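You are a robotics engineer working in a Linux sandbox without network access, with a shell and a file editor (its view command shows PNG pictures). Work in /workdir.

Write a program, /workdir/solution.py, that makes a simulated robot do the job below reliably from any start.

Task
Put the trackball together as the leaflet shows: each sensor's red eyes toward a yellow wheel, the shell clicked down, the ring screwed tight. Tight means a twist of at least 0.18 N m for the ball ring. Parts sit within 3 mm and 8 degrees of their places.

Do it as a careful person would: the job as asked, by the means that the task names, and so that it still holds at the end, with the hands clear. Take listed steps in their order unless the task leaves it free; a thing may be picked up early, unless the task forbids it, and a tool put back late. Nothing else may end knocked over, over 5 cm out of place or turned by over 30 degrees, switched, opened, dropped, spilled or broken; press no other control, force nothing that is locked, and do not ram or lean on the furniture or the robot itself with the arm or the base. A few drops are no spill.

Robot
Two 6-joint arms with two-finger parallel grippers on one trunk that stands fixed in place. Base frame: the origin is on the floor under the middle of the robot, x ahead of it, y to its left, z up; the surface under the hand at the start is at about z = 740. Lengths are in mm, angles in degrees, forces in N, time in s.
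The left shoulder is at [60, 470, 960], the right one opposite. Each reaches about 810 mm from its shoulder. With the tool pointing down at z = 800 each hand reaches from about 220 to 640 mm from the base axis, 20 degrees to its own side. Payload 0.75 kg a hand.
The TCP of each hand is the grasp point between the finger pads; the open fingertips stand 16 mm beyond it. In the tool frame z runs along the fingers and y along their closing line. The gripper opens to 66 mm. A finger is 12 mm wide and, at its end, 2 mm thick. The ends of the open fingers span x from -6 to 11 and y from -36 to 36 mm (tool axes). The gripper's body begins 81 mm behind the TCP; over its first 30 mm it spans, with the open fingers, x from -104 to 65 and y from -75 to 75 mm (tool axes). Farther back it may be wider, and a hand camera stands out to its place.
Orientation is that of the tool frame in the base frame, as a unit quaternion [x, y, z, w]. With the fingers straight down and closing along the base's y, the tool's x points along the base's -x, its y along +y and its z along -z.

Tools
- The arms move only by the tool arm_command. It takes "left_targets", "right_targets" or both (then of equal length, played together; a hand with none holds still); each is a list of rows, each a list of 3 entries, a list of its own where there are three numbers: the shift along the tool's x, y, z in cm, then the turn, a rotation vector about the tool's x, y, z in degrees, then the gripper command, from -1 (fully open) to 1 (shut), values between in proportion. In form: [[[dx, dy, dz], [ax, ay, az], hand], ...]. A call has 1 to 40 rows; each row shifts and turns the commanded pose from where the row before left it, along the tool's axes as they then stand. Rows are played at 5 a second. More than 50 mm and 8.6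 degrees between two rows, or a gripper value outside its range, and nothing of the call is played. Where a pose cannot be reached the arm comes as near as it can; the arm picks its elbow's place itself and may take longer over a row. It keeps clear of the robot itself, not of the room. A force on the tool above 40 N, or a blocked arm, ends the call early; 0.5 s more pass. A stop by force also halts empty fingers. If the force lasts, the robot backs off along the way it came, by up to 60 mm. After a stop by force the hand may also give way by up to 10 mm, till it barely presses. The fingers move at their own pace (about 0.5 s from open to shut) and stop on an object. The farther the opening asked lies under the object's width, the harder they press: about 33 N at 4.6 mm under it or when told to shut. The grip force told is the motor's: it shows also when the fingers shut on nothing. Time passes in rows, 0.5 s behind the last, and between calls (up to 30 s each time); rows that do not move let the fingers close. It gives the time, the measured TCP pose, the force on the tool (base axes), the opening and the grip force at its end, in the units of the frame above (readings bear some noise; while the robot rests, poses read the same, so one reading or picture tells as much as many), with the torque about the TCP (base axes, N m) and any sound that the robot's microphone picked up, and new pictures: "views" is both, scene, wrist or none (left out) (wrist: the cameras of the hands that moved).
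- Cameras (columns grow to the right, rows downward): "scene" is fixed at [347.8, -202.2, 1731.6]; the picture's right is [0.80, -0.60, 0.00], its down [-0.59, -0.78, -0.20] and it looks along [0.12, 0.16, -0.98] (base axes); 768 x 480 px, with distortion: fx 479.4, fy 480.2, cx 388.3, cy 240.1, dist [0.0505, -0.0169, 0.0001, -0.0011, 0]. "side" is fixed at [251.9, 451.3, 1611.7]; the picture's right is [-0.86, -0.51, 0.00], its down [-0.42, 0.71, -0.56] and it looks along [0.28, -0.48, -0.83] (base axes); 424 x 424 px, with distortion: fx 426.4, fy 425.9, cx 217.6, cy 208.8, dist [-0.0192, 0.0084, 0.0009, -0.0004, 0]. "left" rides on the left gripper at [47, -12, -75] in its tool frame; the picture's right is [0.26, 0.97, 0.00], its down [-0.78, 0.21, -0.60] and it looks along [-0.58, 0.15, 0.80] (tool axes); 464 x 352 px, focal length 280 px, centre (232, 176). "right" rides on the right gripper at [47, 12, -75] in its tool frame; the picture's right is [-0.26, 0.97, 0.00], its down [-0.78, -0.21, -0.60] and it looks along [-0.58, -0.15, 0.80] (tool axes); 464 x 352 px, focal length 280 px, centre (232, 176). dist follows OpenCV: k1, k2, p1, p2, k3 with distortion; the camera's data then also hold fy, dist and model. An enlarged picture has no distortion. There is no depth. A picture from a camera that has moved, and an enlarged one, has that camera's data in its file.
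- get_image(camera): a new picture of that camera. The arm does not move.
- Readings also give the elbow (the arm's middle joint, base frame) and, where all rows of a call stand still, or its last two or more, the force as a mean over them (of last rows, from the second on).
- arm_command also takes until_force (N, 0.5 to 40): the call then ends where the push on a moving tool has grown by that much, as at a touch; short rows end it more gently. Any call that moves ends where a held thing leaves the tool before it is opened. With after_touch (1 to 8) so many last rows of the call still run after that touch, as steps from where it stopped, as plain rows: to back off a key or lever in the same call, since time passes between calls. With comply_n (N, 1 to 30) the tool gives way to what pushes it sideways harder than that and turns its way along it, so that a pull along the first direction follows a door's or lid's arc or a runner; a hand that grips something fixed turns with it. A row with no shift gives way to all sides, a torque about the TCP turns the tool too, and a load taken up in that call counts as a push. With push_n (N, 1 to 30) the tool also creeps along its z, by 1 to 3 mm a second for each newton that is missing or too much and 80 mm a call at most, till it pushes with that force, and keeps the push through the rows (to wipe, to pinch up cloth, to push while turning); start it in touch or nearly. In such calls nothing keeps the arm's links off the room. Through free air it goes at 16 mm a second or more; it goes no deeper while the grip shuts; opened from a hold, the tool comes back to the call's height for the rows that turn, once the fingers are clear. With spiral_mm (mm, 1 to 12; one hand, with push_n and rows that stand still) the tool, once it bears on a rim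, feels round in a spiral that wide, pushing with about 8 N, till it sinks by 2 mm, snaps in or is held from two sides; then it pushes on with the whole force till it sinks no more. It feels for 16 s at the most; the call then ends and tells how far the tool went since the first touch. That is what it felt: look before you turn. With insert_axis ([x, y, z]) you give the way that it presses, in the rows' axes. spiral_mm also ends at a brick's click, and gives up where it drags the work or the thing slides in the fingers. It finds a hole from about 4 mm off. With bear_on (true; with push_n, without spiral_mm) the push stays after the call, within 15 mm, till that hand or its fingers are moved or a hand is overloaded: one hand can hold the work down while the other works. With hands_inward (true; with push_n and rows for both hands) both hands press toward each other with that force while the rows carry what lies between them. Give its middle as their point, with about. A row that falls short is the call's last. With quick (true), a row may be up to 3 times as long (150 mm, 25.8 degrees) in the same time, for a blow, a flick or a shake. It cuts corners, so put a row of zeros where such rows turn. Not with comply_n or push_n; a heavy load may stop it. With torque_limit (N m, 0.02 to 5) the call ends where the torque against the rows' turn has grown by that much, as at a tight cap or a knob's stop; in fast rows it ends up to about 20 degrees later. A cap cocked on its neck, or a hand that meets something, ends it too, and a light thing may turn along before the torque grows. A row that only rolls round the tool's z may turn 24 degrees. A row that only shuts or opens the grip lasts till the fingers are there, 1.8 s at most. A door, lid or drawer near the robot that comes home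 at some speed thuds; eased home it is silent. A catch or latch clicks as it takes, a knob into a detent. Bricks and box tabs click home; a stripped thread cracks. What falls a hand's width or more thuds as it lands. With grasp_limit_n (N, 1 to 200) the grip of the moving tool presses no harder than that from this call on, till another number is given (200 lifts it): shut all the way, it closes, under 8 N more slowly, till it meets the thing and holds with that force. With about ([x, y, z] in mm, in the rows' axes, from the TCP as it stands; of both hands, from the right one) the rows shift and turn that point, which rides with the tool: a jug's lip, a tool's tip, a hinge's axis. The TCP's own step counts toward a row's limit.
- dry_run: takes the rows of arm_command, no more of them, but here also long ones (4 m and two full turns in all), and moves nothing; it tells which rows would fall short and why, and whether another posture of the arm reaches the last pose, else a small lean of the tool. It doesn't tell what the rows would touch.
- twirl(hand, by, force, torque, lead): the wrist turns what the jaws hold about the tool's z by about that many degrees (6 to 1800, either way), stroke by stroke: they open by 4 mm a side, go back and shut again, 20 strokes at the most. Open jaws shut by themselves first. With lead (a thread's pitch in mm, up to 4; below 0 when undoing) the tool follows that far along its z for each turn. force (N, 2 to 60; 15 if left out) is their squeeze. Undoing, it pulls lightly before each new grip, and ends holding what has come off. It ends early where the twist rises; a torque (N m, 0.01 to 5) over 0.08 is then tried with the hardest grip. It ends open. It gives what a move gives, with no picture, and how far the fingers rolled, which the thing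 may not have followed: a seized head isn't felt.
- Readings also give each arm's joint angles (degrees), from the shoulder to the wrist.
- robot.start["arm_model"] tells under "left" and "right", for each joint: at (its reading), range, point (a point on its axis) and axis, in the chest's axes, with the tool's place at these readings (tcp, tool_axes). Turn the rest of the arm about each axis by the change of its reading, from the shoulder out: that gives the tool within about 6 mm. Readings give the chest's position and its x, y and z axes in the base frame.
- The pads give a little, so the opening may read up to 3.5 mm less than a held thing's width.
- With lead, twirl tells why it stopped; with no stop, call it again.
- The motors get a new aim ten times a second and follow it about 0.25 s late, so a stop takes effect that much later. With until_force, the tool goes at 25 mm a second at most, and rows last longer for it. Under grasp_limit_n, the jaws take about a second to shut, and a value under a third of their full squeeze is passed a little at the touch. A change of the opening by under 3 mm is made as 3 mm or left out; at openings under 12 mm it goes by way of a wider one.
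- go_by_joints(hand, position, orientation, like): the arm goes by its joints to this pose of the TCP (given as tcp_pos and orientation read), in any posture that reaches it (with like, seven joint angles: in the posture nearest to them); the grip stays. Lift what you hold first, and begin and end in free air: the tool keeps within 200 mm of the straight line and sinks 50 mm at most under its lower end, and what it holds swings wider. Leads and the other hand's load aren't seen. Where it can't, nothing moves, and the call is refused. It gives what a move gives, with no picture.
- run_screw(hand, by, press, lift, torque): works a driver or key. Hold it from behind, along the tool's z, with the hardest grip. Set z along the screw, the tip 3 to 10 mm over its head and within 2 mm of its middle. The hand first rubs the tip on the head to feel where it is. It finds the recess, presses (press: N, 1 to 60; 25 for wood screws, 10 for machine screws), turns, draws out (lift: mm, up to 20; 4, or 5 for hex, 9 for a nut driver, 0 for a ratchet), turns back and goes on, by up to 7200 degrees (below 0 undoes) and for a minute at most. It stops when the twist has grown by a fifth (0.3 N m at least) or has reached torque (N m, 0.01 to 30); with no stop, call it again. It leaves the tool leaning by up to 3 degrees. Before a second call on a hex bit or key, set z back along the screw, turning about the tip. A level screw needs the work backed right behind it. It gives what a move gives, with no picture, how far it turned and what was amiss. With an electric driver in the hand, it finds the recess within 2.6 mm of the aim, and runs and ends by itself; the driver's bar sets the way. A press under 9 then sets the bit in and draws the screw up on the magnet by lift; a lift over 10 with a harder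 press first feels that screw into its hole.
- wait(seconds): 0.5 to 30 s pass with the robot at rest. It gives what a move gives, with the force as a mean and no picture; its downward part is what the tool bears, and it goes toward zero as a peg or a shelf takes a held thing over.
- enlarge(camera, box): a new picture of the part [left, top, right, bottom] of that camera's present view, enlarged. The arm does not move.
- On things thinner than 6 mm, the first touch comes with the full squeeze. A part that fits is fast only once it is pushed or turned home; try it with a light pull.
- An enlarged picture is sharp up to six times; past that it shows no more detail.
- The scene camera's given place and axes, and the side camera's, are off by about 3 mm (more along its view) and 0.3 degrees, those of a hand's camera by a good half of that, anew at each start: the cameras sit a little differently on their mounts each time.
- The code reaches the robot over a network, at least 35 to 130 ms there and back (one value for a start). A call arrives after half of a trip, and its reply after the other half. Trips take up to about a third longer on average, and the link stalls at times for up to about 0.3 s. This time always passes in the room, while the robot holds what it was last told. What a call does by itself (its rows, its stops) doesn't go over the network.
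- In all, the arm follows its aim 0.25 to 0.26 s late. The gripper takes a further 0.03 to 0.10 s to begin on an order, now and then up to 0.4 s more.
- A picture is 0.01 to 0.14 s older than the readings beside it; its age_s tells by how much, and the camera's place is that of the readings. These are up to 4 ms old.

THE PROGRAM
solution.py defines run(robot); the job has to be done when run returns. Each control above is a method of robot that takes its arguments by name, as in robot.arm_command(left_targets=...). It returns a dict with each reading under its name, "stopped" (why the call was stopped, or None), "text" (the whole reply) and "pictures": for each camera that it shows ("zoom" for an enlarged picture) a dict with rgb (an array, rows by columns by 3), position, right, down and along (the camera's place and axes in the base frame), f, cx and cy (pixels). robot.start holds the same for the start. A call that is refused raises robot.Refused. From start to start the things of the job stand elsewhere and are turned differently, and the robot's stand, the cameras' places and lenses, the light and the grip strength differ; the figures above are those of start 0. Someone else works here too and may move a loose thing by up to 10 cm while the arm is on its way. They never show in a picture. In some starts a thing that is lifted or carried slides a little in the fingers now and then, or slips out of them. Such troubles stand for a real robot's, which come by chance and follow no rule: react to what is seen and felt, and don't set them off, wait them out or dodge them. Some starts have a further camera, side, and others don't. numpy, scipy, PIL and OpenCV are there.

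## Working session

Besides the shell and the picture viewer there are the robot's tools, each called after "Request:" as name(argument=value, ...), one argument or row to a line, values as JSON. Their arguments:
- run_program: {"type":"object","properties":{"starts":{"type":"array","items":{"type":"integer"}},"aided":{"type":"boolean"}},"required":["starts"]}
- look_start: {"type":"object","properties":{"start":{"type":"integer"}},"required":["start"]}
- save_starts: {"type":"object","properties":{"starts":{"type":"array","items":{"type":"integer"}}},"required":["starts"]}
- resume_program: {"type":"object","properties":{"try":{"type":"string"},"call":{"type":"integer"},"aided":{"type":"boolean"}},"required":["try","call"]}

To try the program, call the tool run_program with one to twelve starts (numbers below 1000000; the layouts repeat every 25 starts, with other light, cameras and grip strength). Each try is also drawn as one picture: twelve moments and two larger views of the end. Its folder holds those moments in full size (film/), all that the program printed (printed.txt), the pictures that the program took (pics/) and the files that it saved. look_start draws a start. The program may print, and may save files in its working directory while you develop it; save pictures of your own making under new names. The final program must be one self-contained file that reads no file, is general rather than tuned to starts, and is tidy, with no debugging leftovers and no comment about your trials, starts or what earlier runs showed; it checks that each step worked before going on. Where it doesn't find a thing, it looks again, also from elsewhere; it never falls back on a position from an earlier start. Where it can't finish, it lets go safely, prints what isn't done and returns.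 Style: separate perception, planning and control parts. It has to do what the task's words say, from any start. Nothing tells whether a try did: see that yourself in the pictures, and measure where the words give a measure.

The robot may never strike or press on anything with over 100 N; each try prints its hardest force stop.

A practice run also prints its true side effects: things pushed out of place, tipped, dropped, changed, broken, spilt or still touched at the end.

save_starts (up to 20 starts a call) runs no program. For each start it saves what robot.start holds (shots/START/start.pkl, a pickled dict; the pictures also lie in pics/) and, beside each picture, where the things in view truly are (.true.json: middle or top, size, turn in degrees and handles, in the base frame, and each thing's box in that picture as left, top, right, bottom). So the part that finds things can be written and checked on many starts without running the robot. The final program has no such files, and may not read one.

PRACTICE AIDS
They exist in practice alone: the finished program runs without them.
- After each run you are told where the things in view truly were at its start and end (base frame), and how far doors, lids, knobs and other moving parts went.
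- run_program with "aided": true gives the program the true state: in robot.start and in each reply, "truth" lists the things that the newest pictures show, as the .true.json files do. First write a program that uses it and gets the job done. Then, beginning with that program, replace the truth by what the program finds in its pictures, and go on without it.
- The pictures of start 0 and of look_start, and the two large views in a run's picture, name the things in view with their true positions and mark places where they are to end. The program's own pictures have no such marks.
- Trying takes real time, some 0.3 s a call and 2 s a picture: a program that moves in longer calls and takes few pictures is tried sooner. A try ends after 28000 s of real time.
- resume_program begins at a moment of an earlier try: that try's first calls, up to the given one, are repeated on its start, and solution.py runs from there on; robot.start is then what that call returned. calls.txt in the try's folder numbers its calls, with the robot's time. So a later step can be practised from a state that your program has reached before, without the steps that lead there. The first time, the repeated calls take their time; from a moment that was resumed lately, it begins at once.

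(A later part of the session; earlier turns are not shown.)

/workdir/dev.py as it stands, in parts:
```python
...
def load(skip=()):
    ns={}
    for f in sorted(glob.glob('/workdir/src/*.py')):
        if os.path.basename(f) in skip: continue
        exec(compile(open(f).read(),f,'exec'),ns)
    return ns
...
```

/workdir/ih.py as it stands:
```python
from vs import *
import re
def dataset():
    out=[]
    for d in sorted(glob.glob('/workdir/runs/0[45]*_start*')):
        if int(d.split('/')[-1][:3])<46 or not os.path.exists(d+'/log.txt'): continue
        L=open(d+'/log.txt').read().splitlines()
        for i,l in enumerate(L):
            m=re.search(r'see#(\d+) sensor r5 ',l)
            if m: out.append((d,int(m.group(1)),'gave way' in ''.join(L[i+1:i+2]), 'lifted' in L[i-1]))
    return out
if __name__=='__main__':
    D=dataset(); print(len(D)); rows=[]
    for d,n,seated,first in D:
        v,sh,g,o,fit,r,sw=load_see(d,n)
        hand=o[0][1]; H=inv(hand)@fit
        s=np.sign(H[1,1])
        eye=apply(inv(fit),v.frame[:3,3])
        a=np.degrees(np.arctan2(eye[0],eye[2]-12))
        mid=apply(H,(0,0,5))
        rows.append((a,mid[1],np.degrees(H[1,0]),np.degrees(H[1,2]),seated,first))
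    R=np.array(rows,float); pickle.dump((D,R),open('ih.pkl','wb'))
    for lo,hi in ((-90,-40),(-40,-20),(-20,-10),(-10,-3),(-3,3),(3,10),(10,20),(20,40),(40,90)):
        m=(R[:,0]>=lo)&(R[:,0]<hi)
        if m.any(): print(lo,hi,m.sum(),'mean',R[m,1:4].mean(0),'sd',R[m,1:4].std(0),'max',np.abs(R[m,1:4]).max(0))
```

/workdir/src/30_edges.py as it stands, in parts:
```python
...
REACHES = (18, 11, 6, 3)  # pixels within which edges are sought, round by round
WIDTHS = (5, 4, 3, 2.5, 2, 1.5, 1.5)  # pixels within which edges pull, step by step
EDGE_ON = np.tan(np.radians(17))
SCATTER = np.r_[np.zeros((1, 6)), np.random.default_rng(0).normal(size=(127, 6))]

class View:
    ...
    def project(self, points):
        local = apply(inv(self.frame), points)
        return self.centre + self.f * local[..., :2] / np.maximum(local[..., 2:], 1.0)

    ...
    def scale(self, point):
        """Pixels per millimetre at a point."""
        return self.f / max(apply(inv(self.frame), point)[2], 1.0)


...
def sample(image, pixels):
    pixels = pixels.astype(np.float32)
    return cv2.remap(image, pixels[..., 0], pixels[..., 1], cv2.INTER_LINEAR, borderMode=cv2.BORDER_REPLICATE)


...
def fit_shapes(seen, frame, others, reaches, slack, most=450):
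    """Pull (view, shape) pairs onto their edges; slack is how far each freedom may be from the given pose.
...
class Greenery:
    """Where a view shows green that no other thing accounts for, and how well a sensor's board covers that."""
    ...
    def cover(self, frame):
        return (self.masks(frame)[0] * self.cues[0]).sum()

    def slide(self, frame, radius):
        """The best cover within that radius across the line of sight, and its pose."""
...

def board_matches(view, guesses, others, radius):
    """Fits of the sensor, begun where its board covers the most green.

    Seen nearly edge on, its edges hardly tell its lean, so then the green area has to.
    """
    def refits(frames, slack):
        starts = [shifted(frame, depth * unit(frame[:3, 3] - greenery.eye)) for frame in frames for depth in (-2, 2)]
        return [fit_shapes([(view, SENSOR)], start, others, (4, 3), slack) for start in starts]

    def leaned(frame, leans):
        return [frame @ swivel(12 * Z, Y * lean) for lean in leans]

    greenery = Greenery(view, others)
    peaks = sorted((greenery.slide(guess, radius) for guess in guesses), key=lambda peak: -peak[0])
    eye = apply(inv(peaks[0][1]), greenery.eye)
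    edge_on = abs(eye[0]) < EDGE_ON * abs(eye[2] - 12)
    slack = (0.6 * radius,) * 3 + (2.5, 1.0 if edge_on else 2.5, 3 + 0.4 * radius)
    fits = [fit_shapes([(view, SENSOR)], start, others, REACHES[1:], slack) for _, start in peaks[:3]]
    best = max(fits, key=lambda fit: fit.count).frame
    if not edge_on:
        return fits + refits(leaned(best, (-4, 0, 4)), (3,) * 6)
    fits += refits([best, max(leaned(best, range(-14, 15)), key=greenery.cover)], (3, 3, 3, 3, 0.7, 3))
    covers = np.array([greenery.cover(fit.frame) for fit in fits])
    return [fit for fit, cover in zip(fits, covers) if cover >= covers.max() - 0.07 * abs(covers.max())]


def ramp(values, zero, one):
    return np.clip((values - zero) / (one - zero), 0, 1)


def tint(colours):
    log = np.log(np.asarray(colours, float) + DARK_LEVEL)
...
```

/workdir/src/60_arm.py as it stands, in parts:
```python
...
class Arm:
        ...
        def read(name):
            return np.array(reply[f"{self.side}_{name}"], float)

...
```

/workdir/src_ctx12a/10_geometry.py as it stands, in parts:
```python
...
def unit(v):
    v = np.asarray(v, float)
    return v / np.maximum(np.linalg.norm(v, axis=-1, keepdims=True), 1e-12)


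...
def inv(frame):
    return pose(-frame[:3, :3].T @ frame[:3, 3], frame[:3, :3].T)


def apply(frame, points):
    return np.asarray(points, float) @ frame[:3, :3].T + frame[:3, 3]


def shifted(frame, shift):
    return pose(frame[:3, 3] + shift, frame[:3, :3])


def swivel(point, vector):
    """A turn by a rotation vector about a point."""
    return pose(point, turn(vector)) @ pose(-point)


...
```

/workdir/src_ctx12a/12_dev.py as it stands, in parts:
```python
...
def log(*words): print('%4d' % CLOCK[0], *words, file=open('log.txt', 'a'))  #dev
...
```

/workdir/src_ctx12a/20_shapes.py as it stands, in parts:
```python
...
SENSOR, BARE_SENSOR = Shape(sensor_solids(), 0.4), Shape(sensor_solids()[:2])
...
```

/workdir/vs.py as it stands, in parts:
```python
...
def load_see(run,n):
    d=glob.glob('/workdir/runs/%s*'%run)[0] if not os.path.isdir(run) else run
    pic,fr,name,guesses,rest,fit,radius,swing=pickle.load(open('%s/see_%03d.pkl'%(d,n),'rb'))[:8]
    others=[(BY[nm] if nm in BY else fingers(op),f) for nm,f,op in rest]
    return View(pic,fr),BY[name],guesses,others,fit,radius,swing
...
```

View /workdir/v/see.jpg

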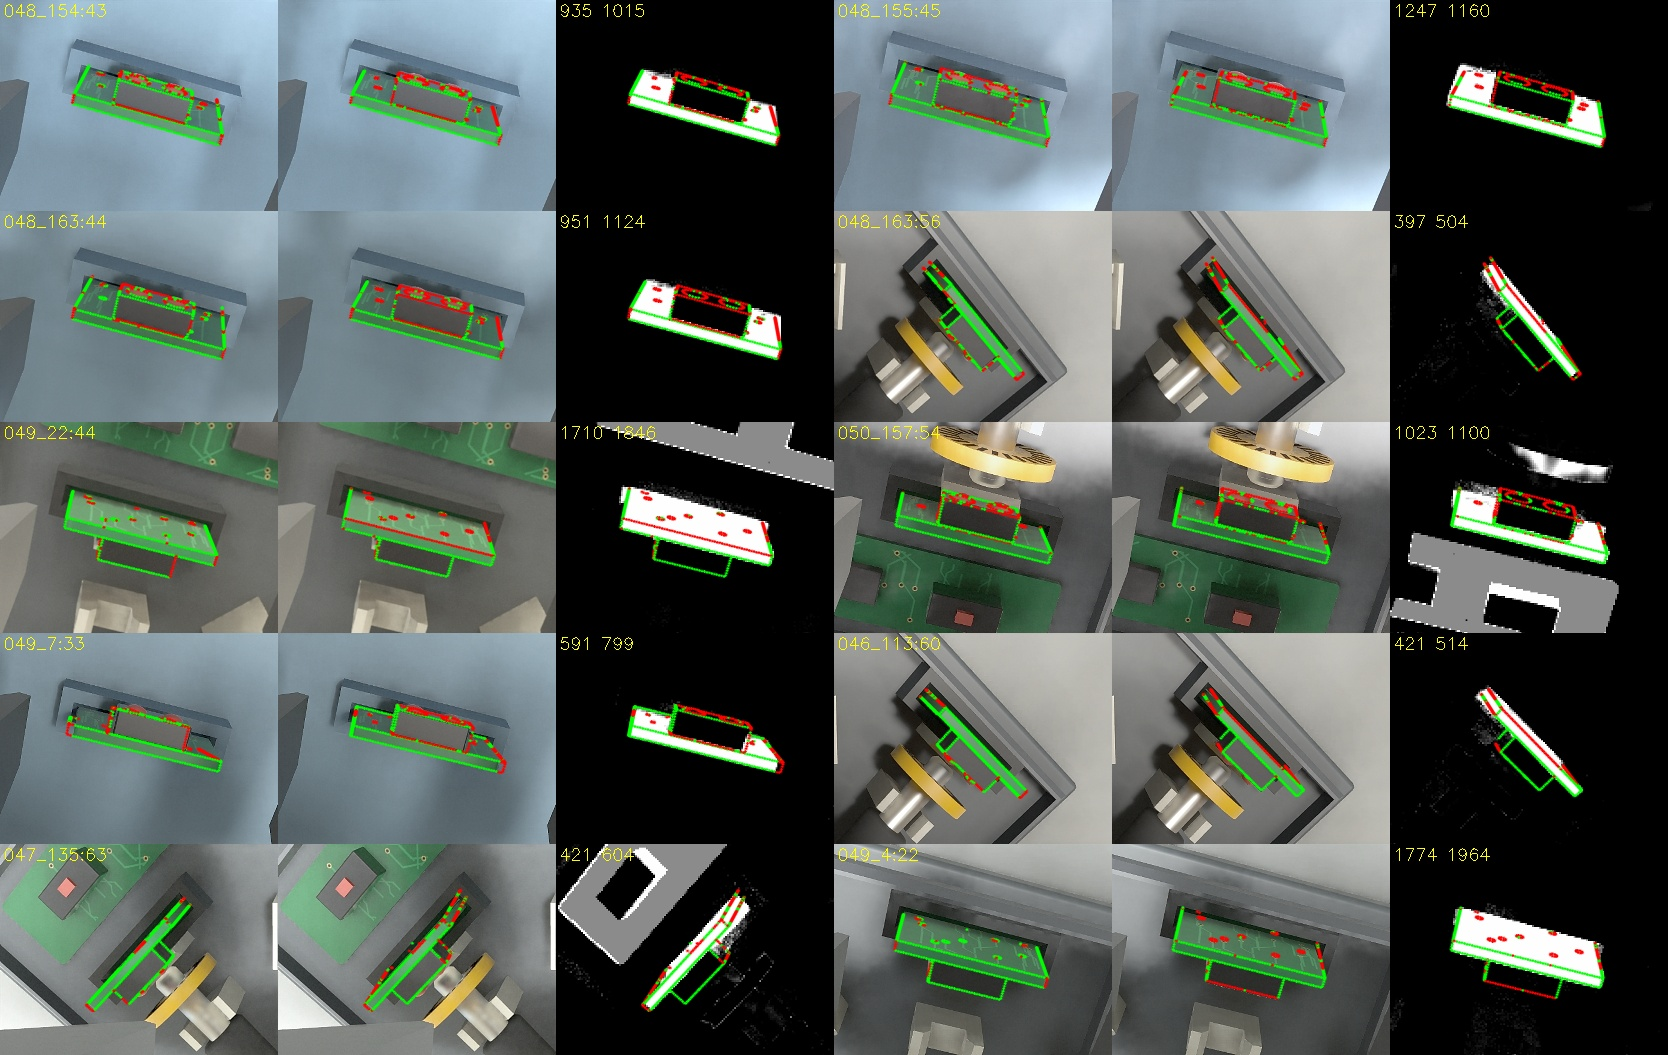

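```bash
cd /workdir && export OMP_NUM_THREADS=1 OPENBLAS_NUM_THREADS=1 && cat > ih9.py <<'E'
from ih5 import *
import matplotlib; matplotlib.use('Agg'); import matplotlib.pyplot as plt
res={}
for f in ('r4b.pkl','r5b.pkl'): res.update({(x['d'].split('/')[-1].replace('start',''),x['n']):x for x in pickle.load(open(f,'rb'))})
A=sys.argv[1:]; fig,ax=plt.subplots((len(A)+3)//4,4,figsize=(18,3.2*((len(A)+3)//4))); ax=ax.ravel()
for k,a in enumerate(A):
    d,n=a.split(':'); x=res[(d,int(n))]
    v,sh,g,o,fit,r,sw=load_see(x['d'],int(n)); F=x['old']
    ex=v.log[...,1]-(v.log[...,0]+v.log[...,2])/2; ex=ex-np.percentile(ex,40)
    t=np.linspace(-8,8,161)
    for y in (-8.5,8.5):
        P=v.project(apply(F,np.c_[t,0*t+y,0*t+12]))
        ax[k].plot(t,sample(ex,P[None])[0]); ax[k].plot(t,0.3*(sample(v.log.mean(-1),P[None])[0]-np.median(v.log)),':')
    ax[k].axvline(-.8,c='k');ax[k].axvline(.8,c='k'); ax[k].axhline(0.09,c='r'); ax[k].set_title('%s a %.0f/%.0f  %.1f px/mm'%(a,x['a0'],x['a'],v.scale(F[:3,3])))
plt.tight_layout(); plt.savefig('v/prof.png',dpi=80)
E
python ih9.py 048_154:43 048_163:56 049_22:44 049_7:33 046_113:60 047_135:63 049_4:22 053_219:45 053_219:62 050_169:49 049_20:25 049_19:44 048_144:43 050_140:46 053_19:43 050_179:45
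```

```text
Traceback (most recent call last):
  File "/workdir/ih9.py", line 2, in <module>
    import matplotlib; matplotlib.use('Agg'); import matplotlib.pyplot as plt
    ^^^^^^^^^^^^^^^^^
ModuleNotFoundError: No module named 'matplotlib'
```

```bash
cd /workdir && export OMP_NUM_THREADS=1 OPENBLAS_NUM_THREADS=1 && cat > ih9.py <<'E'
from ih5 import *
res={}
for f in ('r4b.pkl','r5b.pkl'): res.update({(x['d'].split('/')[-1].replace('start',''),x['n']):x for x in pickle.load(open(f,'rb'))})
A=sys.argv[1:]; out=[]
for k,a in enumerate(A):
    d,n=a.split(':'); x=res[(d,int(n))]
    v,sh,g,o,fit,r,sw=load_see(x['d'],int(n)); F=x['old']
    ex=v.log[...,1]-(v.log[...,0]+v.log[...,2])/2; ex=ex-np.percentile(ex,40)
    t=np.linspace(-8,8,161); im=np.full((240,400,3),255,np.uint8)
    def line(xs,ys,c): cv2.polylines(im,[np.c_[200+25*np.asarray(xs),190-220*np.asarray(ys)].astype(np.int32)],False,c,1,cv2.LINE_AA)
    for y,c in ((-8.5,(0,140,0)),(8.5,(200,80,0))):
        P=v.project(apply(F,np.c_[t,0*t+y,0*t+12]))
        line(t,sample(ex,P[None])[0],c); line(t,0.15*(sample(v.log.mean(-1),P[None])[0]-np.median(v.log)),(170,170,170))
    for s in (-.8,.8): line([s,s],[-1,1],(0,0,0))
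    line([-8,8],[.09,.09],(0,0,255)); line([-8,8],[.5,.5],(200,200,255))
    cv2.putText(im,'%s a %.0f/%.0f  %.1f px/mm'%(a,x['a0'],x['a'],v.scale(F[:3,3])),(3,14),0,0.45,(0,0,0),1); cv2.rectangle(im,(0,0),(399,239),(0,0,0)); out.append(im)
cv2.imwrite('v/prof.png',np.vstack([np.hstack(out[i:i+4]) for i in range(0,len(out),4)]))
E
python ih9.py 048_154:43 048_163:56 049_22:44 049_7:33 046_113:60 047_135:63 049_4:22 053_219:45 053_219:62 050_169:49 049_20:25 049_19:44 048_144:43 050_140:46 053_19:43 050_179:45
```

```text
(no output)
```

View /workdir/v/prof.png

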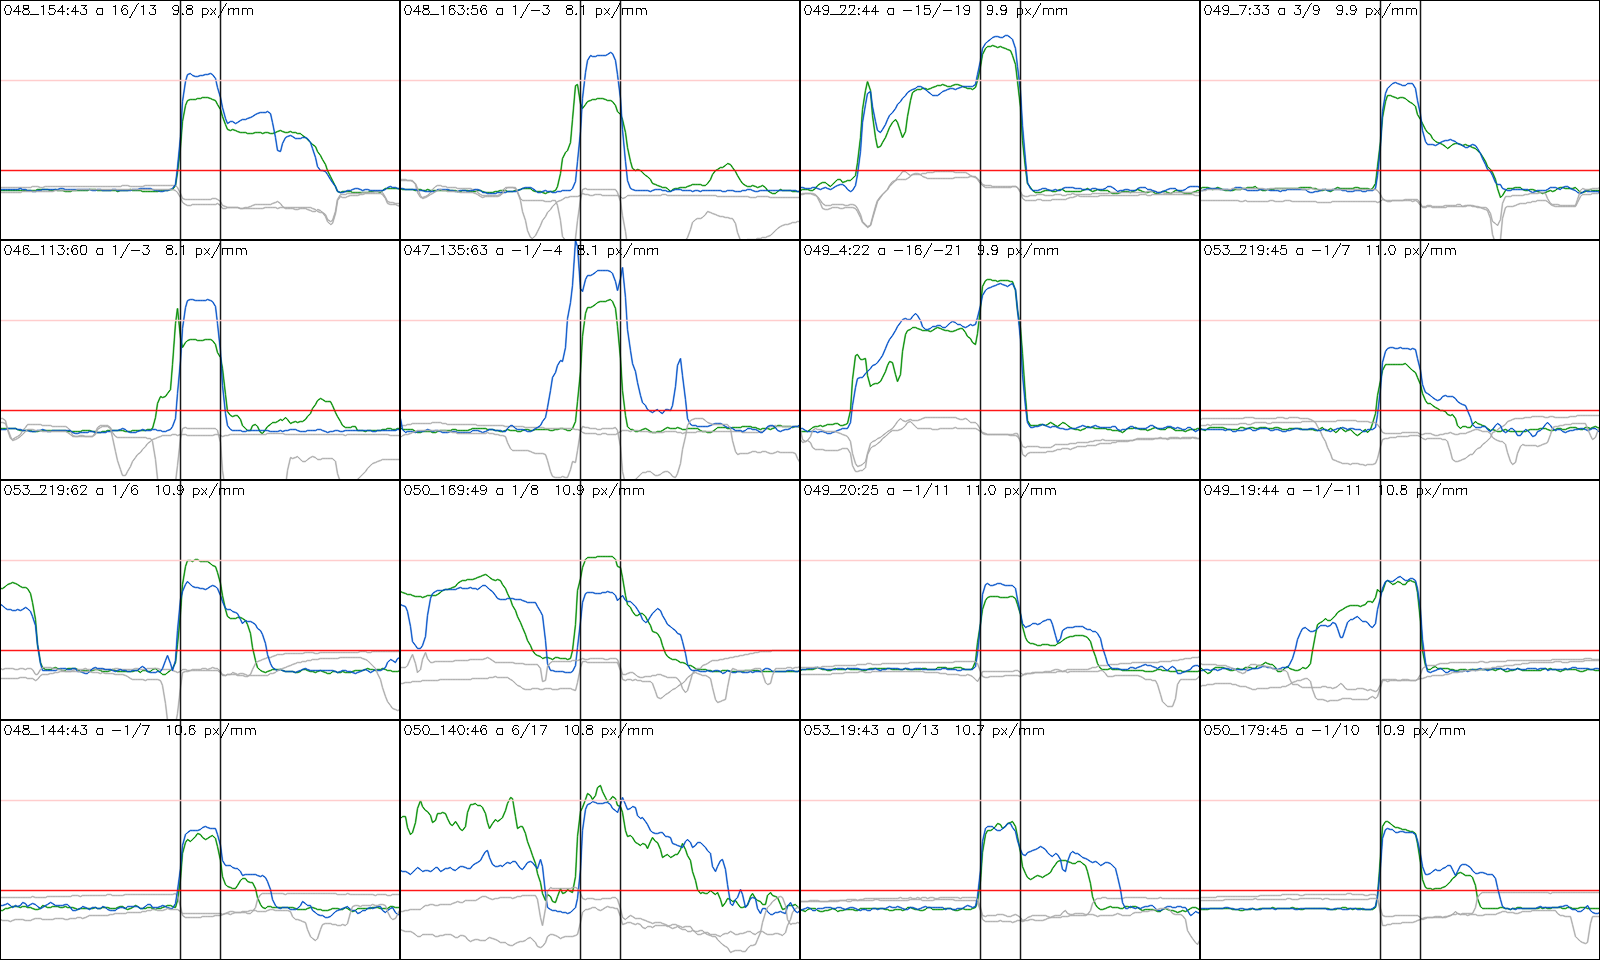

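```bash
cd /workdir && export OMP_NUM_THREADS=1 OPENBLAS_NUM_THREADS=1 && python - <<'E'
s=open('src/30_edges.py').read()
a=s.index('def board_matches'); b=s.index('def ramp')
new='''def board_matches(view, guesses, others, radius):
    """Fits of the sensor, begun where its board covers the most green, and again from several leans and depths.

    Seen nearly edge on, its edges hardly tell its lean, so then the green area has to.
    """
    def refits(frames, slack):
        starts = [shifted(frame, depth * unit(frame[:3, 3] - greenery.eye)) for frame in frames for depth in (-2, 2)]
        return [fit_shapes([(view, SENSOR)], start, others, (4, 3), slack) for start in starts]

    def leaned(frame, leans):
        return [frame @ swivel(12 * Z, Y * lean) for lean in leans]

    def edge_on(frame):
        across, _, up = apply(inv(frame), greenery.eye)
        return abs(across) < np.tan(np.radians(12)) * abs(up - 12)

    greenery = Greenery(view, others)
    peaks = sorted((greenery.slide(guess, radius) for guess in guesses), key=lambda peak: -peak[0])
    slack = (0.6 * radius,) * 3 + (2.5, 2.5, 3 + 0.4 * radius)
    fits = [fit_shapes([(view, SENSOR)], start, others, REACHES[1:], slack) for _, start in peaks[:3]]
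    best = max(fits, key=lambda fit: fit.count).frame
    fits += refits(leaned(best, (-4, 0, 4)), (3,) * 6)
    likeliest = max(fits, key=lambda fit: fit.score).frame
    if not edge_on(likeliest):
        return fits
    fits += refits([max(leaned(likeliest, range(-16, 17)), key=greenery.cover)], (3, 3, 3, 3, 0.7, 3))
    covers = np.array([greenery.cover(fit.frame) for fit in fits])
    return [fit for fit, cover in zip(fits, covers) if cover >= covers.max() - 0.1 * abs(covers.max())]


'''
s=s[:a]+new+s[b:]
s=s.replace('EDGE_ON = np.tan(np.radians(17))\n','')
open('src/30_edges.py','w').write(s)
E
python build.py && time python ih5.py r5c.pkl 4 5 6 12 18 && python ih6.py r5c.pkl 2 3.5 | grep -v "NO s 0\.[0-4]"
```

```text
2327 lines dev
879 406.6550145149231
radius 4 246 not ok 25 old low 21 score pct [0.   0.4  0.69 0.74] old [0.   0.33 0.7  0.74]
   old mean [ 0.43 -0.04  0.1  -0.02  1.77  0.05] sd [0.61 0.69 1.27 0.65 2.07 0.29] max [4.31 3.7  5.65 2.64 8.24 0.91]
   new mean [ 0.42 -0.04  0.16 -0.01  1.88  0.05] sd [0.55 0.7  1.29 0.65 2.05 0.29] max [ 3.97  3.56  6.9   2.41 16.27  1.18]
     046_start102 57 ok s 0.70->s0.75 l0.63 /7 a 21->24 (1.85 -2.40 3.01 | -2.8 -3.5 1.0)
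     046_start106 48 ok s 0.67->s0.65 l0.84 /8 a 12->16 (1.30 0.36 1.66 | 0.3 -4.8 -0.1)
     046_start108 54 ok s 0.76->s0.75 l0.81 /7 a 3->8 (0.78 -1.47 -5.80 | 0.4 -5.1 0.0)
     046_start113 60 ok s 0.83->s0.60 l0.88 /2 a 1->-3 (-0.77 1.03 -3.10 | -0.8 3.8 0.2)
     046_start114 54 ok s 0.80->s0.69 l0.96 /7 a -0->-6 (-1.17 0.10 1.87 | 0.9 5.6 -0.1)
     046_start116 53 NO s 1.00->s1.00 l1.00 /9 a -3->-3 (0.00 0.00 -0.00 | 0.0 -0.0 -0.0)
     046_start120 47 ok s 0.71->s0.67 l0.89 /7 a 16->9 (-0.98 -0.02 1.25 | -0.1 6.4 0.2)
     047_start126 57 NO s 0.60->s0.36 l0.00 /1 a -4->-21 (-3.52 0.07 -0.76 | 0.4 17.3 -0.4)
     047_start129 49 ok s 0.75->s0.78 l0.70 /8 a 5->9 (0.87 -0.19 0.02 | -1.1 -4.2 0.2)
     047_start129 56 ok s 0.87->s0.71 l0.96 /2 a 0->-10 (-1.92 -0.18 3.84 | -0.8 9.9 0.6)
     047_start130 61 ok s 0.86->s0.62 l0.71 /3 a -6->-10 (-0.84 -0.55 0.38 | -1.1 3.9 -0.2)
     047_start134 56 ok s 0.95->s0.93 l0.99 /6 a -7->-4 (0.10 0.35 3.59 | -0.1 -3.8 -1.0)
     047_start135 61 ok s 0.88->s0.89 l0.90 /7 a 3->2 (-0.09 0.90 0.32 | 3.5 0.5 -0.1)
     047_start135 63 ok s 0.88->s0.63 l0.90 /3 a -1->-4 (-0.79 1.25 1.57 | -0.5 3.8 0.0)
     048_start144 48 ok s 0.96->s0.95 l0.88 /4 a -1->-5 (-0.87 0.33 1.85 | 2.0 4.1 0.1)
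     048_start145 64 NO s 0.52->s0.51 l0.00 /7 a -14->-15 (-0.65 0.41 -0.28 | -0.6 1.0 -0.4)
     048_start154 56 ok s 0.97->s0.76 l0.97 /3 a -6->-6 (-0.32 -1.63 1.77 | -2.7 0.4 -0.6)
     048_start163 41 ok s 0.69->s0.70 l0.87 /7 a 22->18 (-0.51 0.00 1.06 | -0.1 4.6 -0.0)
     048_start163 56 NO s 0.80->s0.58 l0.76 /2 a 1->-3 (-1.01 1.25 -2.83 | 0.7 4.5 -0.3)
     050_start133 61 ok s 0.68->s0.70 l0.85 /7 a 6->10 (0.45 -0.85 -3.10 | 0.2 -3.8 0.0)
     050_start138 52 ok s 0.67->s0.65 l0.93 /8 a 10->14 (0.79 -0.22 0.19 | -1.3 -3.7 0.3)
     050_start138 57 NO s 0.74->s0.59 l0.89 /2 a -1->-4 (-0.73 0.34 -0.77 | -0.4 3.7 -0.2)
     050_start157 44 ok s 0.73->s0.69 l0.88 /7 a 23->19 (-0.29 -0.03 1.19 | -0.9 3.7 0.3)
     050_start169 56 ok s 0.83->s0.76 l0.93 /7 a 3->7 (0.83 0.32 0.12 | 1.4 -4.0 -0.2)
     050_start179 51 ok s 0.90->s0.78 l0.81 /7 a 0->5 (0.87 -0.08 0.22 | 0.6 -4.2 0.0)
     053_start19 64 ok s 0.81->s0.79 l0.90 /7 a -0->4 (0.90 0.72 2.68 | -1.1 -4.4 -0.0)
radius 5 305 not ok 2 old low 2 score pct [0.6  0.65 0.74 0.79] old [0.6  0.66 0.75 0.79]
   old mean [ 0.03 -0.1  -0.88] sd [0.24 0.59 1.27] max [2.11 3.11 6.37]
   new mean [ 0.01 -0.1  -0.82] sd [0.21 0.59 1.28] max [1.43 3.32 6.38]
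     048_start144 43 ok s 0.91->s0.77 l0.89 /5 a -1->5 (1.18 -0.67 0.43 | -3.2 -5.7 0.1)
     048_start144 46 ok s 0.76->s0.82 l0.80 /8 a 2->7 (0.99 0.02 -0.04 | 0.2 -4.8 -0.0)
     048_start157 65 ok s 0.90->s0.72 l0.87 /7 a -1->10 (2.23 0.44 -0.14 | 1.6 -10.9 -0.2)
     049_start19 33 ok s 0.92->s0.80 l0.76 /3 a -0->-3 (-0.58 1.81 0.85 | 1.9 2.8 0.1)
     049_start19 35 ok s 0.92->s0.96 l0.78 /5 a -0->-4 (-0.73 0.71 -3.25 | 2.9 3.6 0.1)
     049_start19 37 ok s 0.93->s0.85 l0.95 /7 a 1->-8 (-1.85 0.04 -0.56 | -0.5 8.8 -0.1)
     049_start19 39 ok s 0.97->s0.93 l0.94 /7 a -1->-8 (-1.51 0.74 -0.68 | 3.6 7.3 0.3)
     049_start19 41 ok s 0.96->s0.90 l0.92 /7 a -1->-8 (-1.52 0.79 -0.50 | 3.8 7.3 0.2)
     049_start19 44 ok s 0.97->s0.87 l0.95 /6 a -1->-11 (-2.15 0.54 0.87 | 2.8 10.3 0.5)
     049_start19 48 ok s 0.98->s0.91 l0.86 /9 a -1->-12 (-2.40 0.44 1.88 | 0.7 11.5 0.1)
     049_start19 52 ok s 0.89->s0.87 l0.91 /9 a -1->-14 (-2.80 0.97 5.41 | 0.5 13.5 0.1)
     049_start20 25 ok s 0.92->s0.71 l0.87 /5 a -1->11 (2.35 -0.19 -0.13 | -1.6 -11.5 0.2)
     049_start20 29 ok s 0.88->s0.70 l0.93 /8 a 1->11 (1.97 -0.00 -0.49 | -0.1 -9.7 -0.0)
     049_start7 40 ok s 0.67->s0.62 l0.89 /6 a 8->14 (1.30 0.03 0.86 | -1.0 -5.7 0.2)
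     050_start133 43 NO s 0.54->s0.55 l0.94 /9 a -35->-35 (-0.00 0.00 0.00 | 0.0 0.0 0.0)
     050_start137 47 ok s 0.69->s0.65 l0.81 /9 a 27->33 (1.15 0.44 -0.15 | 2.2 -6.2 -1.3)
     050_start139 48 ok s 0.60->s0.63 l0.86 /9 a 35->30 (-0.75 0.82 0.43 | 0.7 4.9 -0.5)
     050_start140 46 ok s 0.75->s0.62 l0.89 /9 a 6->18 (2.54 0.13 1.00 | -0.0 -11.9 -0.0)
     050_start141 47 ok s 0.68->s0.65 l0.91 /9 a 24->20 (-0.89 0.06 0.15 | 0.3 4.6 -0.1)
     050_start145 47 ok s 0.62->s0.60 l0.88 /9 a 20->21 (0.68 -0.13 2.21 | -0.9 -0.3 0.1)
     050_start169 49 ok s 0.83->s0.76 l0.78 /7 a 1->8 (1.55 -0.06 -0.06 | 0.4 -7.6 -0.1)
     050_start169 51 ok s 0.88->s0.79 l0.83 /8 a -1->8 (1.85 -0.01 -0.82 | 0.5 -8.9 -0.1)
     050_start169 54 ok s 0.83->s0.72 l0.90 /9 a 1->9 (1.72 0.21 -0.05 | 1.9 -8.4 -0.2)
     050_start170 46 ok s 0.63->s0.59 l0.81 /6 a 11->15 (1.27 0.44 1.24 | 1.4 -4.9 -0.3)
     050_start170 47 ok s 0.71->s0.65 l0.68 /8 a 7->12 (0.83 0.02 -1.48 | 0.1 -5.0 -0.0)
     050_start179 45 ok s 0.92->s0.73 l0.88 /7 a -1->10 (2.17 -0.05 0.32 | 0.0 -10.6 0.0)
     050_start179 59 ok s 0.84->s0.77 l0.98 /9 a -28->-28 (-0.87 -0.37 1.94 | -0.1 -0.8 -0.1)
     053_start19 43 ok s 0.86->s0.75 l0.93 /9 a 0->13 (2.49 0.57 -0.16 | 2.8 -12.2 -0.3)
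     053_start19 47 ok s 0.68->s0.66 l0.92 /9 a 8->13 (1.05 0.49 0.81 | 1.7 -4.6 -0.3)
     053_start219 45 ok s 0.91->s0.78 l0.78 /6 a -1->6 (1.46 -0.33 0.21 | -2.4 -7.0 0.2)
     053_start219 48 ok s 0.88->s0.75 l0.82 /6 a -1->6 (1.42 -1.14 -1.64 | -2.3 -6.8 0.1)
     053_start219 50 ok s 0.87->s0.76 l0.81 /7 a 1->6 (1.15 -0.10 -0.86 | -3.5 -5.6 0.2)
     053_start219 52 ok s 0.83->s0.75 l0.91 /9 a 0->7 (1.41 -0.18 -2.25 | 1.2 -6.9 -0.2)
     053_start219 55 ok s 0.85->s0.76 l0.81 /5 a 0->6 (1.09 -0.14 -1.44 | -3.1 -5.3 0.2)
     053_start219 58 ok s 0.92->s0.78 l0.87 /6 a -1->6 (1.40 -0.01 -1.18 | 0.9 -6.7 -0.1)
     053_start219 60 ok s 0.86->s0.78 l0.82 /7 a 2->6 (0.83 0.03 -0.32 | 0.3 -4.0 -0.1)
     053_start219 62 ok s 0.86->s0.76 l0.83 /7 a 1->6 (1.05 0.57 2.00 | 0.8 -4.9 -0.1)
     053_start219 64 ok s 0.90->s0.76 l0.83 /7 a 0->6 (1.13 -0.94 -4.18 | -0.8 -5.6 -0.0)
     053_start219 66 ok s 0.90->s0.79 l0.82 /6 a 1->5 (1.00 0.24 1.77 | 1.7 -4.8 -0.1)
     053_start219 67 ok s 0.90->s0.74 l0.92 /8 a -1->5 (1.20 -0.62 -1.78 | -1.7 -5.7 0.1)
radius 6 125 not ok 0 old low 0 score pct [0.63 0.65 0.68 0.69] old [0.61 0.64 0.67 0.69]
   old median [762.52  -3.16   0.34] sd [1.62 2.62 0.61] p95 [3.09 4.97 0.98]
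   new median [762.51  -3.02   0.37] sd [1.36 1.98 0.58] p95 [2.06 3.95 0.9 ]
     046_start102 37 ok s 0.70->s0.70 l0.84 /7 a 25->22 (-0.42 -0.05 0.77 | -0.5 3.6 0.2)
     046_start117 45 ok s 0.71->s0.69 l0.83 /7 a 26->22 (-0.49 -0.02 0.86 | -0.3 4.4 0.2)
     048_start127 45 ok s 0.65->s0.69 l0.81 /7 a 22->26 (0.60 0.02 -0.69 | 0.2 -4.3 -0.1)
     048_start145 32 ok s 0.61->s0.64 l0.79 /7 a 20->26 (1.15 0.45 0.05 | 2.4 -5.5 -1.1)
     048_start147 36 ok s 0.65->s0.68 l0.79 /7 a 22->26 (0.46 0.05 -0.69 | 0.4 -3.5 -0.2)
     049_start4 25 ok s 0.65->s0.77 l0.89 /7 a 3->13 (1.82 -0.88 -4.79 | 0.1 -10.2 0.0)
     049_start5 34 ok s 0.64->s0.65 l0.82 /7 a 21->26 (0.74 0.03 -0.50 | 0.2 -4.6 -0.1)
     049_start7 33 ok s 0.66->s0.66 l0.93 /5 a 3->8 (0.80 -1.00 -3.37 | -0.2 -4.9 0.1)
     050_start140 41 ok s 0.79->s0.75 l0.90 /7 a 2->8 (1.25 0.09 1.30 | 0.4 -5.8 -0.1)
     050_start145 42 ok s 0.88->s0.68 l0.90 /4 a 2->11 (1.79 -0.02 1.29 | -0.1 -8.6 0.0)
     050_start157 47 ok s 0.71->s0.72 l0.90 /5 a 3->9 (1.03 -1.12 -4.41 | 0.3 -6.2 0.0)
     050_start169 45 ok s 0.97->s0.75 l0.91 /4 a 0->5 (0.86 -0.06 -0.07 | -0.3 -4.3 -0.0)
     050_start170 42 ok s 0.72->s0.69 l0.92 /5 a 5->8 (0.87 0.06 1.80 | 0.0 -3.5 0.0)
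     053_start219 44 ok s 0.87->s0.76 l0.85 /4 a 1->5 (0.93 -0.03 0.35 | -0.7 -4.6 0.1)
radius 12 54 not ok 25 old low 18 score pct [0.   0.   0.42 0.7 ] old [0.   0.18 0.41 0.75]
     046_start103 55 NO s 1.00->s1.00 l1.00 /10 a 5->5 (-0.00 0.00 -0.03 | 0.0 -0.0 -0.0)
     046_start108 55 ok s 0.77->s0.75 l0.81 /10 a 3->8 (0.79 -1.48 -5.90 | 0.4 -5.1 0.0)
     046_start114 55 ok s 0.99->s0.88 l0.03 /4 a 0->7 (1.40 0.07 -0.18 | 0.2 -6.8 0.0)
     046_start116 54 NO s 1.00->s1.00 l1.00 /9 a 2->2 (0.00 0.00 0.02 | -0.0 -0.0 -0.0)
     047_start129 57 ok s 0.97->s0.98 l0.97 /8 a -8->-4 (0.59 0.38 2.11 | 3.1 -3.9 0.8)
     047_start134 57 NO s 1.00->s1.00 l1.00 /10 a 2->10 (1.72 -0.23 3.14 | -0.2 -8.0 0.3)
     047_start143 59 NO s 1.00->s1.00 l1.00 /9 a 9->9 (0.00 0.00 0.01 | 0.0 -0.0 0.0)
     048_start127 59 NO s 1.00->s0.00 l0.94 /1 a 5->5 (-0.06 3.16 0.39 | -1.1 0.2 0.1)
     048_start128 55 NO s 1.00->s1.00 l1.00 /3 a 4->4 (-0.00 -0.00 0.11 | -0.0 0.0 0.0)
     048_start163 57 NO s 0.77->s0.53 l0.76 /1 a 1->-3 (-0.62 -0.61 2.37 | 1.4 3.2 0.3)
     048_start163 59 ok s 0.79->s0.71 l0.94 /2 a 1->-1 (-0.32 -0.50 -2.22 | 0.7 1.7 -0.2)
     050_start138 58 ok s 0.75->s0.61 l0.71 /2 a 1->-3 (-0.70 -0.40 3.01 | 0.9 3.4 0.1)
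     050_start157 62 NO s 0.54->s0.55 l0.00 /4 a 0->0 (0.00 0.00 -0.00 | -0.0 0.0 0.1)
     050_start179 52 ok s 0.90->s0.78 l0.81 /8 a 0->5 (0.86 -0.08 0.25 | 0.6 -4.2 0.0)
     053_start19 65 ok s 0.87->s0.79 l0.89 /10 a -0->4 (0.84 -0.75 -2.02 | -1.7 -4.0 0.0)
     053_start219 70 ok s 0.84->s0.81 l0.85 /4 a -0->3 (0.77 -0.57 1.71 | -1.4 -3.9 0.0)
radius 18 149 not ok 22 old low 21 score pct [0.18 0.28 0.74 0.79] old [0.17 0.36 0.75 0.79]
   old median [762.43  -2.94   0.36] sd [2.18 1.68 1.19] p95 [6.05 3.57 1.51]
   new median [762.4   -2.84   0.36] sd [2.1  1.86 1.12] p95 [5.92 3.57 1.4 ]
     048_start145 40 ok s 0.83->s0.79 l0.84 /7 a 0->4 (0.79 0.15 3.01 | -0.2 -3.7 -0.1)
     048_start145 44 NO s 0.52->s0.54 l0.13 /9 a -21->-16 (-1.99 0.03 -4.65 | -0.0 -3.2 4.4)
     048_start155 44 ok s 0.78->s0.78 l0.93 /7 a 5->9 (1.08 0.61 2.73 | 2.2 -4.0 -0.3)
     048_start163 43 ok s 0.78->s0.83 l0.87 /6 a 0->4 (0.73 -0.64 -0.59 | -1.1 -3.5 -0.1)
     049_start19 25 ok s 0.87->s0.85 l0.94 /3 a 1->-1 (-0.54 0.39 -9.11 | 1.4 2.2 0.6)
     049_start19 55 NO s 0.62->s0.47 l0.03 /2 a -8->-24 (-3.92 -0.04 1.85 | -0.1 16.0 0.4)
     049_start20 57 ok s 0.97->s0.92 l0.80 /3 a -12->-15 (-0.80 -0.39 0.54 | -2.1 3.4 -0.5)
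     050_start145 41 ok s 0.89->s0.77 l0.82 /6 a 1->6 (1.01 0.34 1.56 | 0.0 -4.8 0.2)
     050_start169 44 ok s 0.92->s0.80 l0.89 /6 a 1->5 (0.98 -0.06 0.40 | -0.9 -4.8 0.0)
     050_start179 43 ok s 0.89->s0.88 l0.96 /4 a 0->-2 (-0.51 -2.20 -0.82 | -2.2 2.6 0.1)
     053_start19 41 ok s 0.89->s0.86 l0.92 /2 a 0->-2 (-0.62 0.26 -6.90 | 1.6 2.7 0.2)
     053_start219 43 ok s 0.92->s0.87 l0.89 /8 a -0->3 (0.68 -0.22 3.70 | -0.3 -3.3 -0.2)
real	6m47.340s
user	6m42.593s
sys	0m2.344s
```

```bash
cd /workdir && cat tp4.py && cat truths.py | head -50 && grep -h "^pick sensor\|pick sensor" runs/05[03]_*/log.txt | head -50
```

```text
from lab import *
import sys
from multiprocessing import Pool
BY={v[0]:k for k,v in KINDS.items()}
FOUND=pickle.load(open('found.pkl','rb'))
class Rb: pass
def one(a):
    s,k=a; rng=np.random.default_rng(s*100+k)
    r=Rb(); r.start=pickle.load(open(f'shots/{s}/start.pkl','rb')); arms=[Arm(r,'left'),Arm(r,'right')]
    b=Bench(); b.renew([(2,Thing(BY[n],f)) for n,f in FOUND[s]],[])
    yaw=rng.uniform(-180,180); neck=WORK_SPOT+np.r_[rng.uniform(-15,20),rng.uniform(-25,25),0]
    b.base.frame=flat(*neck,yaw)@pose((0,-NECK,0))
    b.things=[t for t in b.things if t.shape not in (ENCODER,IDLER)]
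    for seat in b.seats[:4]: seat.filled=True
    far=max(b.loose(SENSOR),key=lambda t:t.place[0]); b.things=[t for t in b.things if t.shape is not SENSOR]
    h=b.loose(ROLLER_HOLDER)[0]
    t=Thing(SENSOR,flat(*far.place[:2],762,heading(h.frame[:3,0]))@pose(rotation=turn(Y*rng.uniform(0,6))@turn(X*rng.uniform(-1.5,1.5))))
    seat=b.seats[4]; t0=time.time()
    p=cheapest([plan_fetch(a,t,b,seat,lambda h:0) for a in arms]); dt=time.time()-t0
    if not p or not p.progress: return s,k,None
    base=b.base.frame; res=[]
    for i in range(12):
        b.base.frame=base@flat(*rng.normal(0,3,2),0,rng.normal(0,0.7))
        load=inv(p.grip); load=swivel(-6*Z,Y*rng.choice([rng.normal(0,3),rng.uniform(-14,14)]))@load@pose(rng.normal(0,0.8,3),turn(X*rng.normal(0,2)))
        st=plan_seating(p.arm,b.part_in(seat),inv(load),b.bodies())
        res.append(-1 if st is None else gap(st.hand@load,b.part_in(seat).frame)[1])
    return s,k,(p.cost,angle(p.grip[:3,2],-Z),gap(p.offset,p.grip)[1],res,dt)
if __name__=='__main__':
    R=Pool(8).map(one,[(s,k) for s in range(25) for k in range(8)])
    ok=[r[2] for r in R if r[2]]; allr=np.array([r[3] for r in ok])
    print('no plan',[r[:2] for r in R if not r[2]],'infeasible %.3f leaned %.3f'%((allr<0).mean(),(allr>0.1).mean()),'time %.1f max %.1f'%(np.mean([r[4] for r in ok]),max(r[4] for r in ok)))
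    print('pitch',collections.Counter(round(r[1]) for r in ok),'twist',collections.Counter(round(r[2]) for r in ok),'cost',np.percentile([r[0] for r in ok],[50,90,100]))
    for r in R:
        if r[2] and min(r[2][3])<0: print(r[0],r[1],np.round(r[2][:3]),np.round(r[2][3]))
import json,glob,sys
for s in map(int,sys.argv[1:]):
    print('--',s, [c for c in ('scene','side','left','right') if glob.glob(f'shots/{s}/pics/000_{c}.png')])
    seen=[]
    for c in ('scene','side','left','right'):
        try: t=json.load(open(f'shots/{s}/pics/000_{c}.true.json'))
        except: continue
        for th in t['things']:
            k=(th['name'],tuple(th['centre']))
            if k in seen: continue
            seen.append(k)
            print('  ',th['name'].ljust(16),th['centre'],th['size'],'yaw',th['yaw'],'tilt',th['tilt'],th['foot_top_z'],{a:b for a,b in th.items() if a not in('name','centre','size','yaw','tilt','foot_top_z','box')})
 323 pick sensor left [464.0 108.4 762.3 | -3.3 1.0 yaw -81.1] cost 10 w 24.0 36 prog 1 tilt 3
 386 pick sensor left [536.5 120.6 762.6 | -3.4 0.9 yaw -81.5] cost 15 w 24.0 36 prog 1 tilt 5
 283 pick sensor left [480.3 170.6 762.2 | -2.1 0.6 yaw -90.5] cost 5 w 24.0 36 prog 1 tilt 2
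 346 pick sensor left [555.2 169.9 763.3 | -2.2 0.7 yaw -90.2] cost 38 w 24.0 36 prog 1 tilt 2
 373 pick sensor left [475.6 119.9 762.3 | -4.5 -1.2 yaw -89.0] cost 9 w 24.0 36 prog 1 tilt 5
 458 pick sensor left [550.2 119.5 766.9 | -3.4 -0.5 yaw -90.1] cost 35 w 24.0 36 prog 1 tilt 6
 278 pick sensor left [550.3 168.1 762.2 | -3.7 0.2 yaw -90.0] cost 18 w 24.0 36 prog 1 tilt 4
 344 pick sensor left [474.7 170.2 762.7 | -3.7 0.1 yaw -90.0] cost 2 w 24.0 36 prog 1 tilt 4
 254 pick sensor left [502.3 167.2 761.6 | -0.9 1.1 yaw -90.2] cost 12 w 24.0 36 prog 1 tilt 1
 336 pick sensor left [574.9 167.6 763.8 | -2.2 0.5 yaw -91.1] cost 23 w 24.0 36 prog 1 tilt 14
 252 pick sensor left [472.4 165.1 763.1 | -2.9 -0.2 yaw -90.8] cost 6 w 24.0 36 prog 1 tilt 3
 311 pick sensor left [547.8 162.5 763.4 | -2.4 -0.1 yaw -91.0] cost 11 w 24.0 36 prog 1 tilt 6
 269 pick sensor left [500.9 173.4 762.3 | -3.8 -1.4 yaw -92.6] cost 6 w 24.0 36 prog 1 tilt 4
 330 pick sensor left [575.3 170.1 762.1 | -6.4 0.4 yaw -93.3] cost 45 w 24.0 36 prog 1 tilt 10
 329 pick sensor left [500.3 154.1 762.2 | -2.7 0.3 yaw -83.8] cost 6 w 24.0 36 prog 1 tilt 3
 399 pick sensor left [577.1 159.7 763.2 | -1.8 0.5 yaw -83.3] cost 46 w 24.0 36 prog 1 tilt 8
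 356 pick sensor left [477.9 120.5 762.8 | -2.9 1.0 yaw -90.6] cost 13 w 24.0 36 prog 1 tilt 3
 414 pick sensor left [553.9 119.4 769.6 | -5.0 0.6 yaw -90.3] cost 38 w 24.0 36 prog 1 tilt 11
 400 pick sensor left [499.3 102.1 761.7 | -0.6 1.1 yaw -81.0] cost 32 w 24.0 36 prog 1 tilt 1
 491 pick sensor left [572.2 115.6 763.3 | -6.3 1.2 yaw -81.0] cost 36 w 24.0 36 prog 1 tilt 18
 279 pick sensor left [502.8 175.1 761.7 | -3.3 -1.0 yaw -93.2] cost 6 w 24.0 36 prog 1 tilt 3
 349 pick sensor left [577.6 170.2 768.1 | -6.4 -0.3 yaw -93.7] cost 48 w 24.0 36 prog 1 tilt 10
 295 pick sensor left [481.1 116.9 763.3 | -2.4 0.3 yaw -90.4] cost 5 w 24.0 36 prog 1 tilt 2
 350 pick sensor left [556.9 116.7 762.1 | -5.1 -0.2 yaw -90.1] cost 45 w 24.0 36 prog 1 tilt 11
 439 pick sensor left [245.9 14.7 760.8 | -2.0 -0.2 yaw -12.0] cost 1 w 24.0 36 prog 1 tilt 2
 280 pick sensor left [505.7 111.8 761.9 | -2.6 0.7 yaw -80.9] cost 12 w 24.0 36 prog 1 tilt 3
 356 pick sensor left [578.2 123.1 768.7 | -0.1 -0.3 yaw -80.8] cost 38 w 24.0 36 prog 1 tilt 16
 432 pick sensor left [355.9 52.3 761.1 | -3.3 0.2 yaw 166.1] cost 1 w 24.0 36 prog 1 tilt 3
 296 pick sensor left [502.4 108.2 761.4 | -0.9 1.5 yaw -80.2] cost 23 w 24.0 36 prog 1 tilt 2
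 366 pick sensor left [575.1 122.3 764.5 | -5.9 0.9 yaw -80.5] cost 35 w 24.0 36 prog 1 tilt 18
 648 pick sensor left [352.0 68.1 758.3 | -2.9 -1.3 yaw -167.0] cost 2 w 24.0 36 prog 1 tilt 3
 415 pick sensor left [506.0 109.6 761.8 | -0.8 0.9 yaw -79.8] cost 34 w 24.0 36 prog 1 tilt 1
 490 pick sensor left [578.8 122.5 763.2 | -0.5 1.2 yaw -79.7] cost 33 w 24.0 36 prog 1 tilt 24
```

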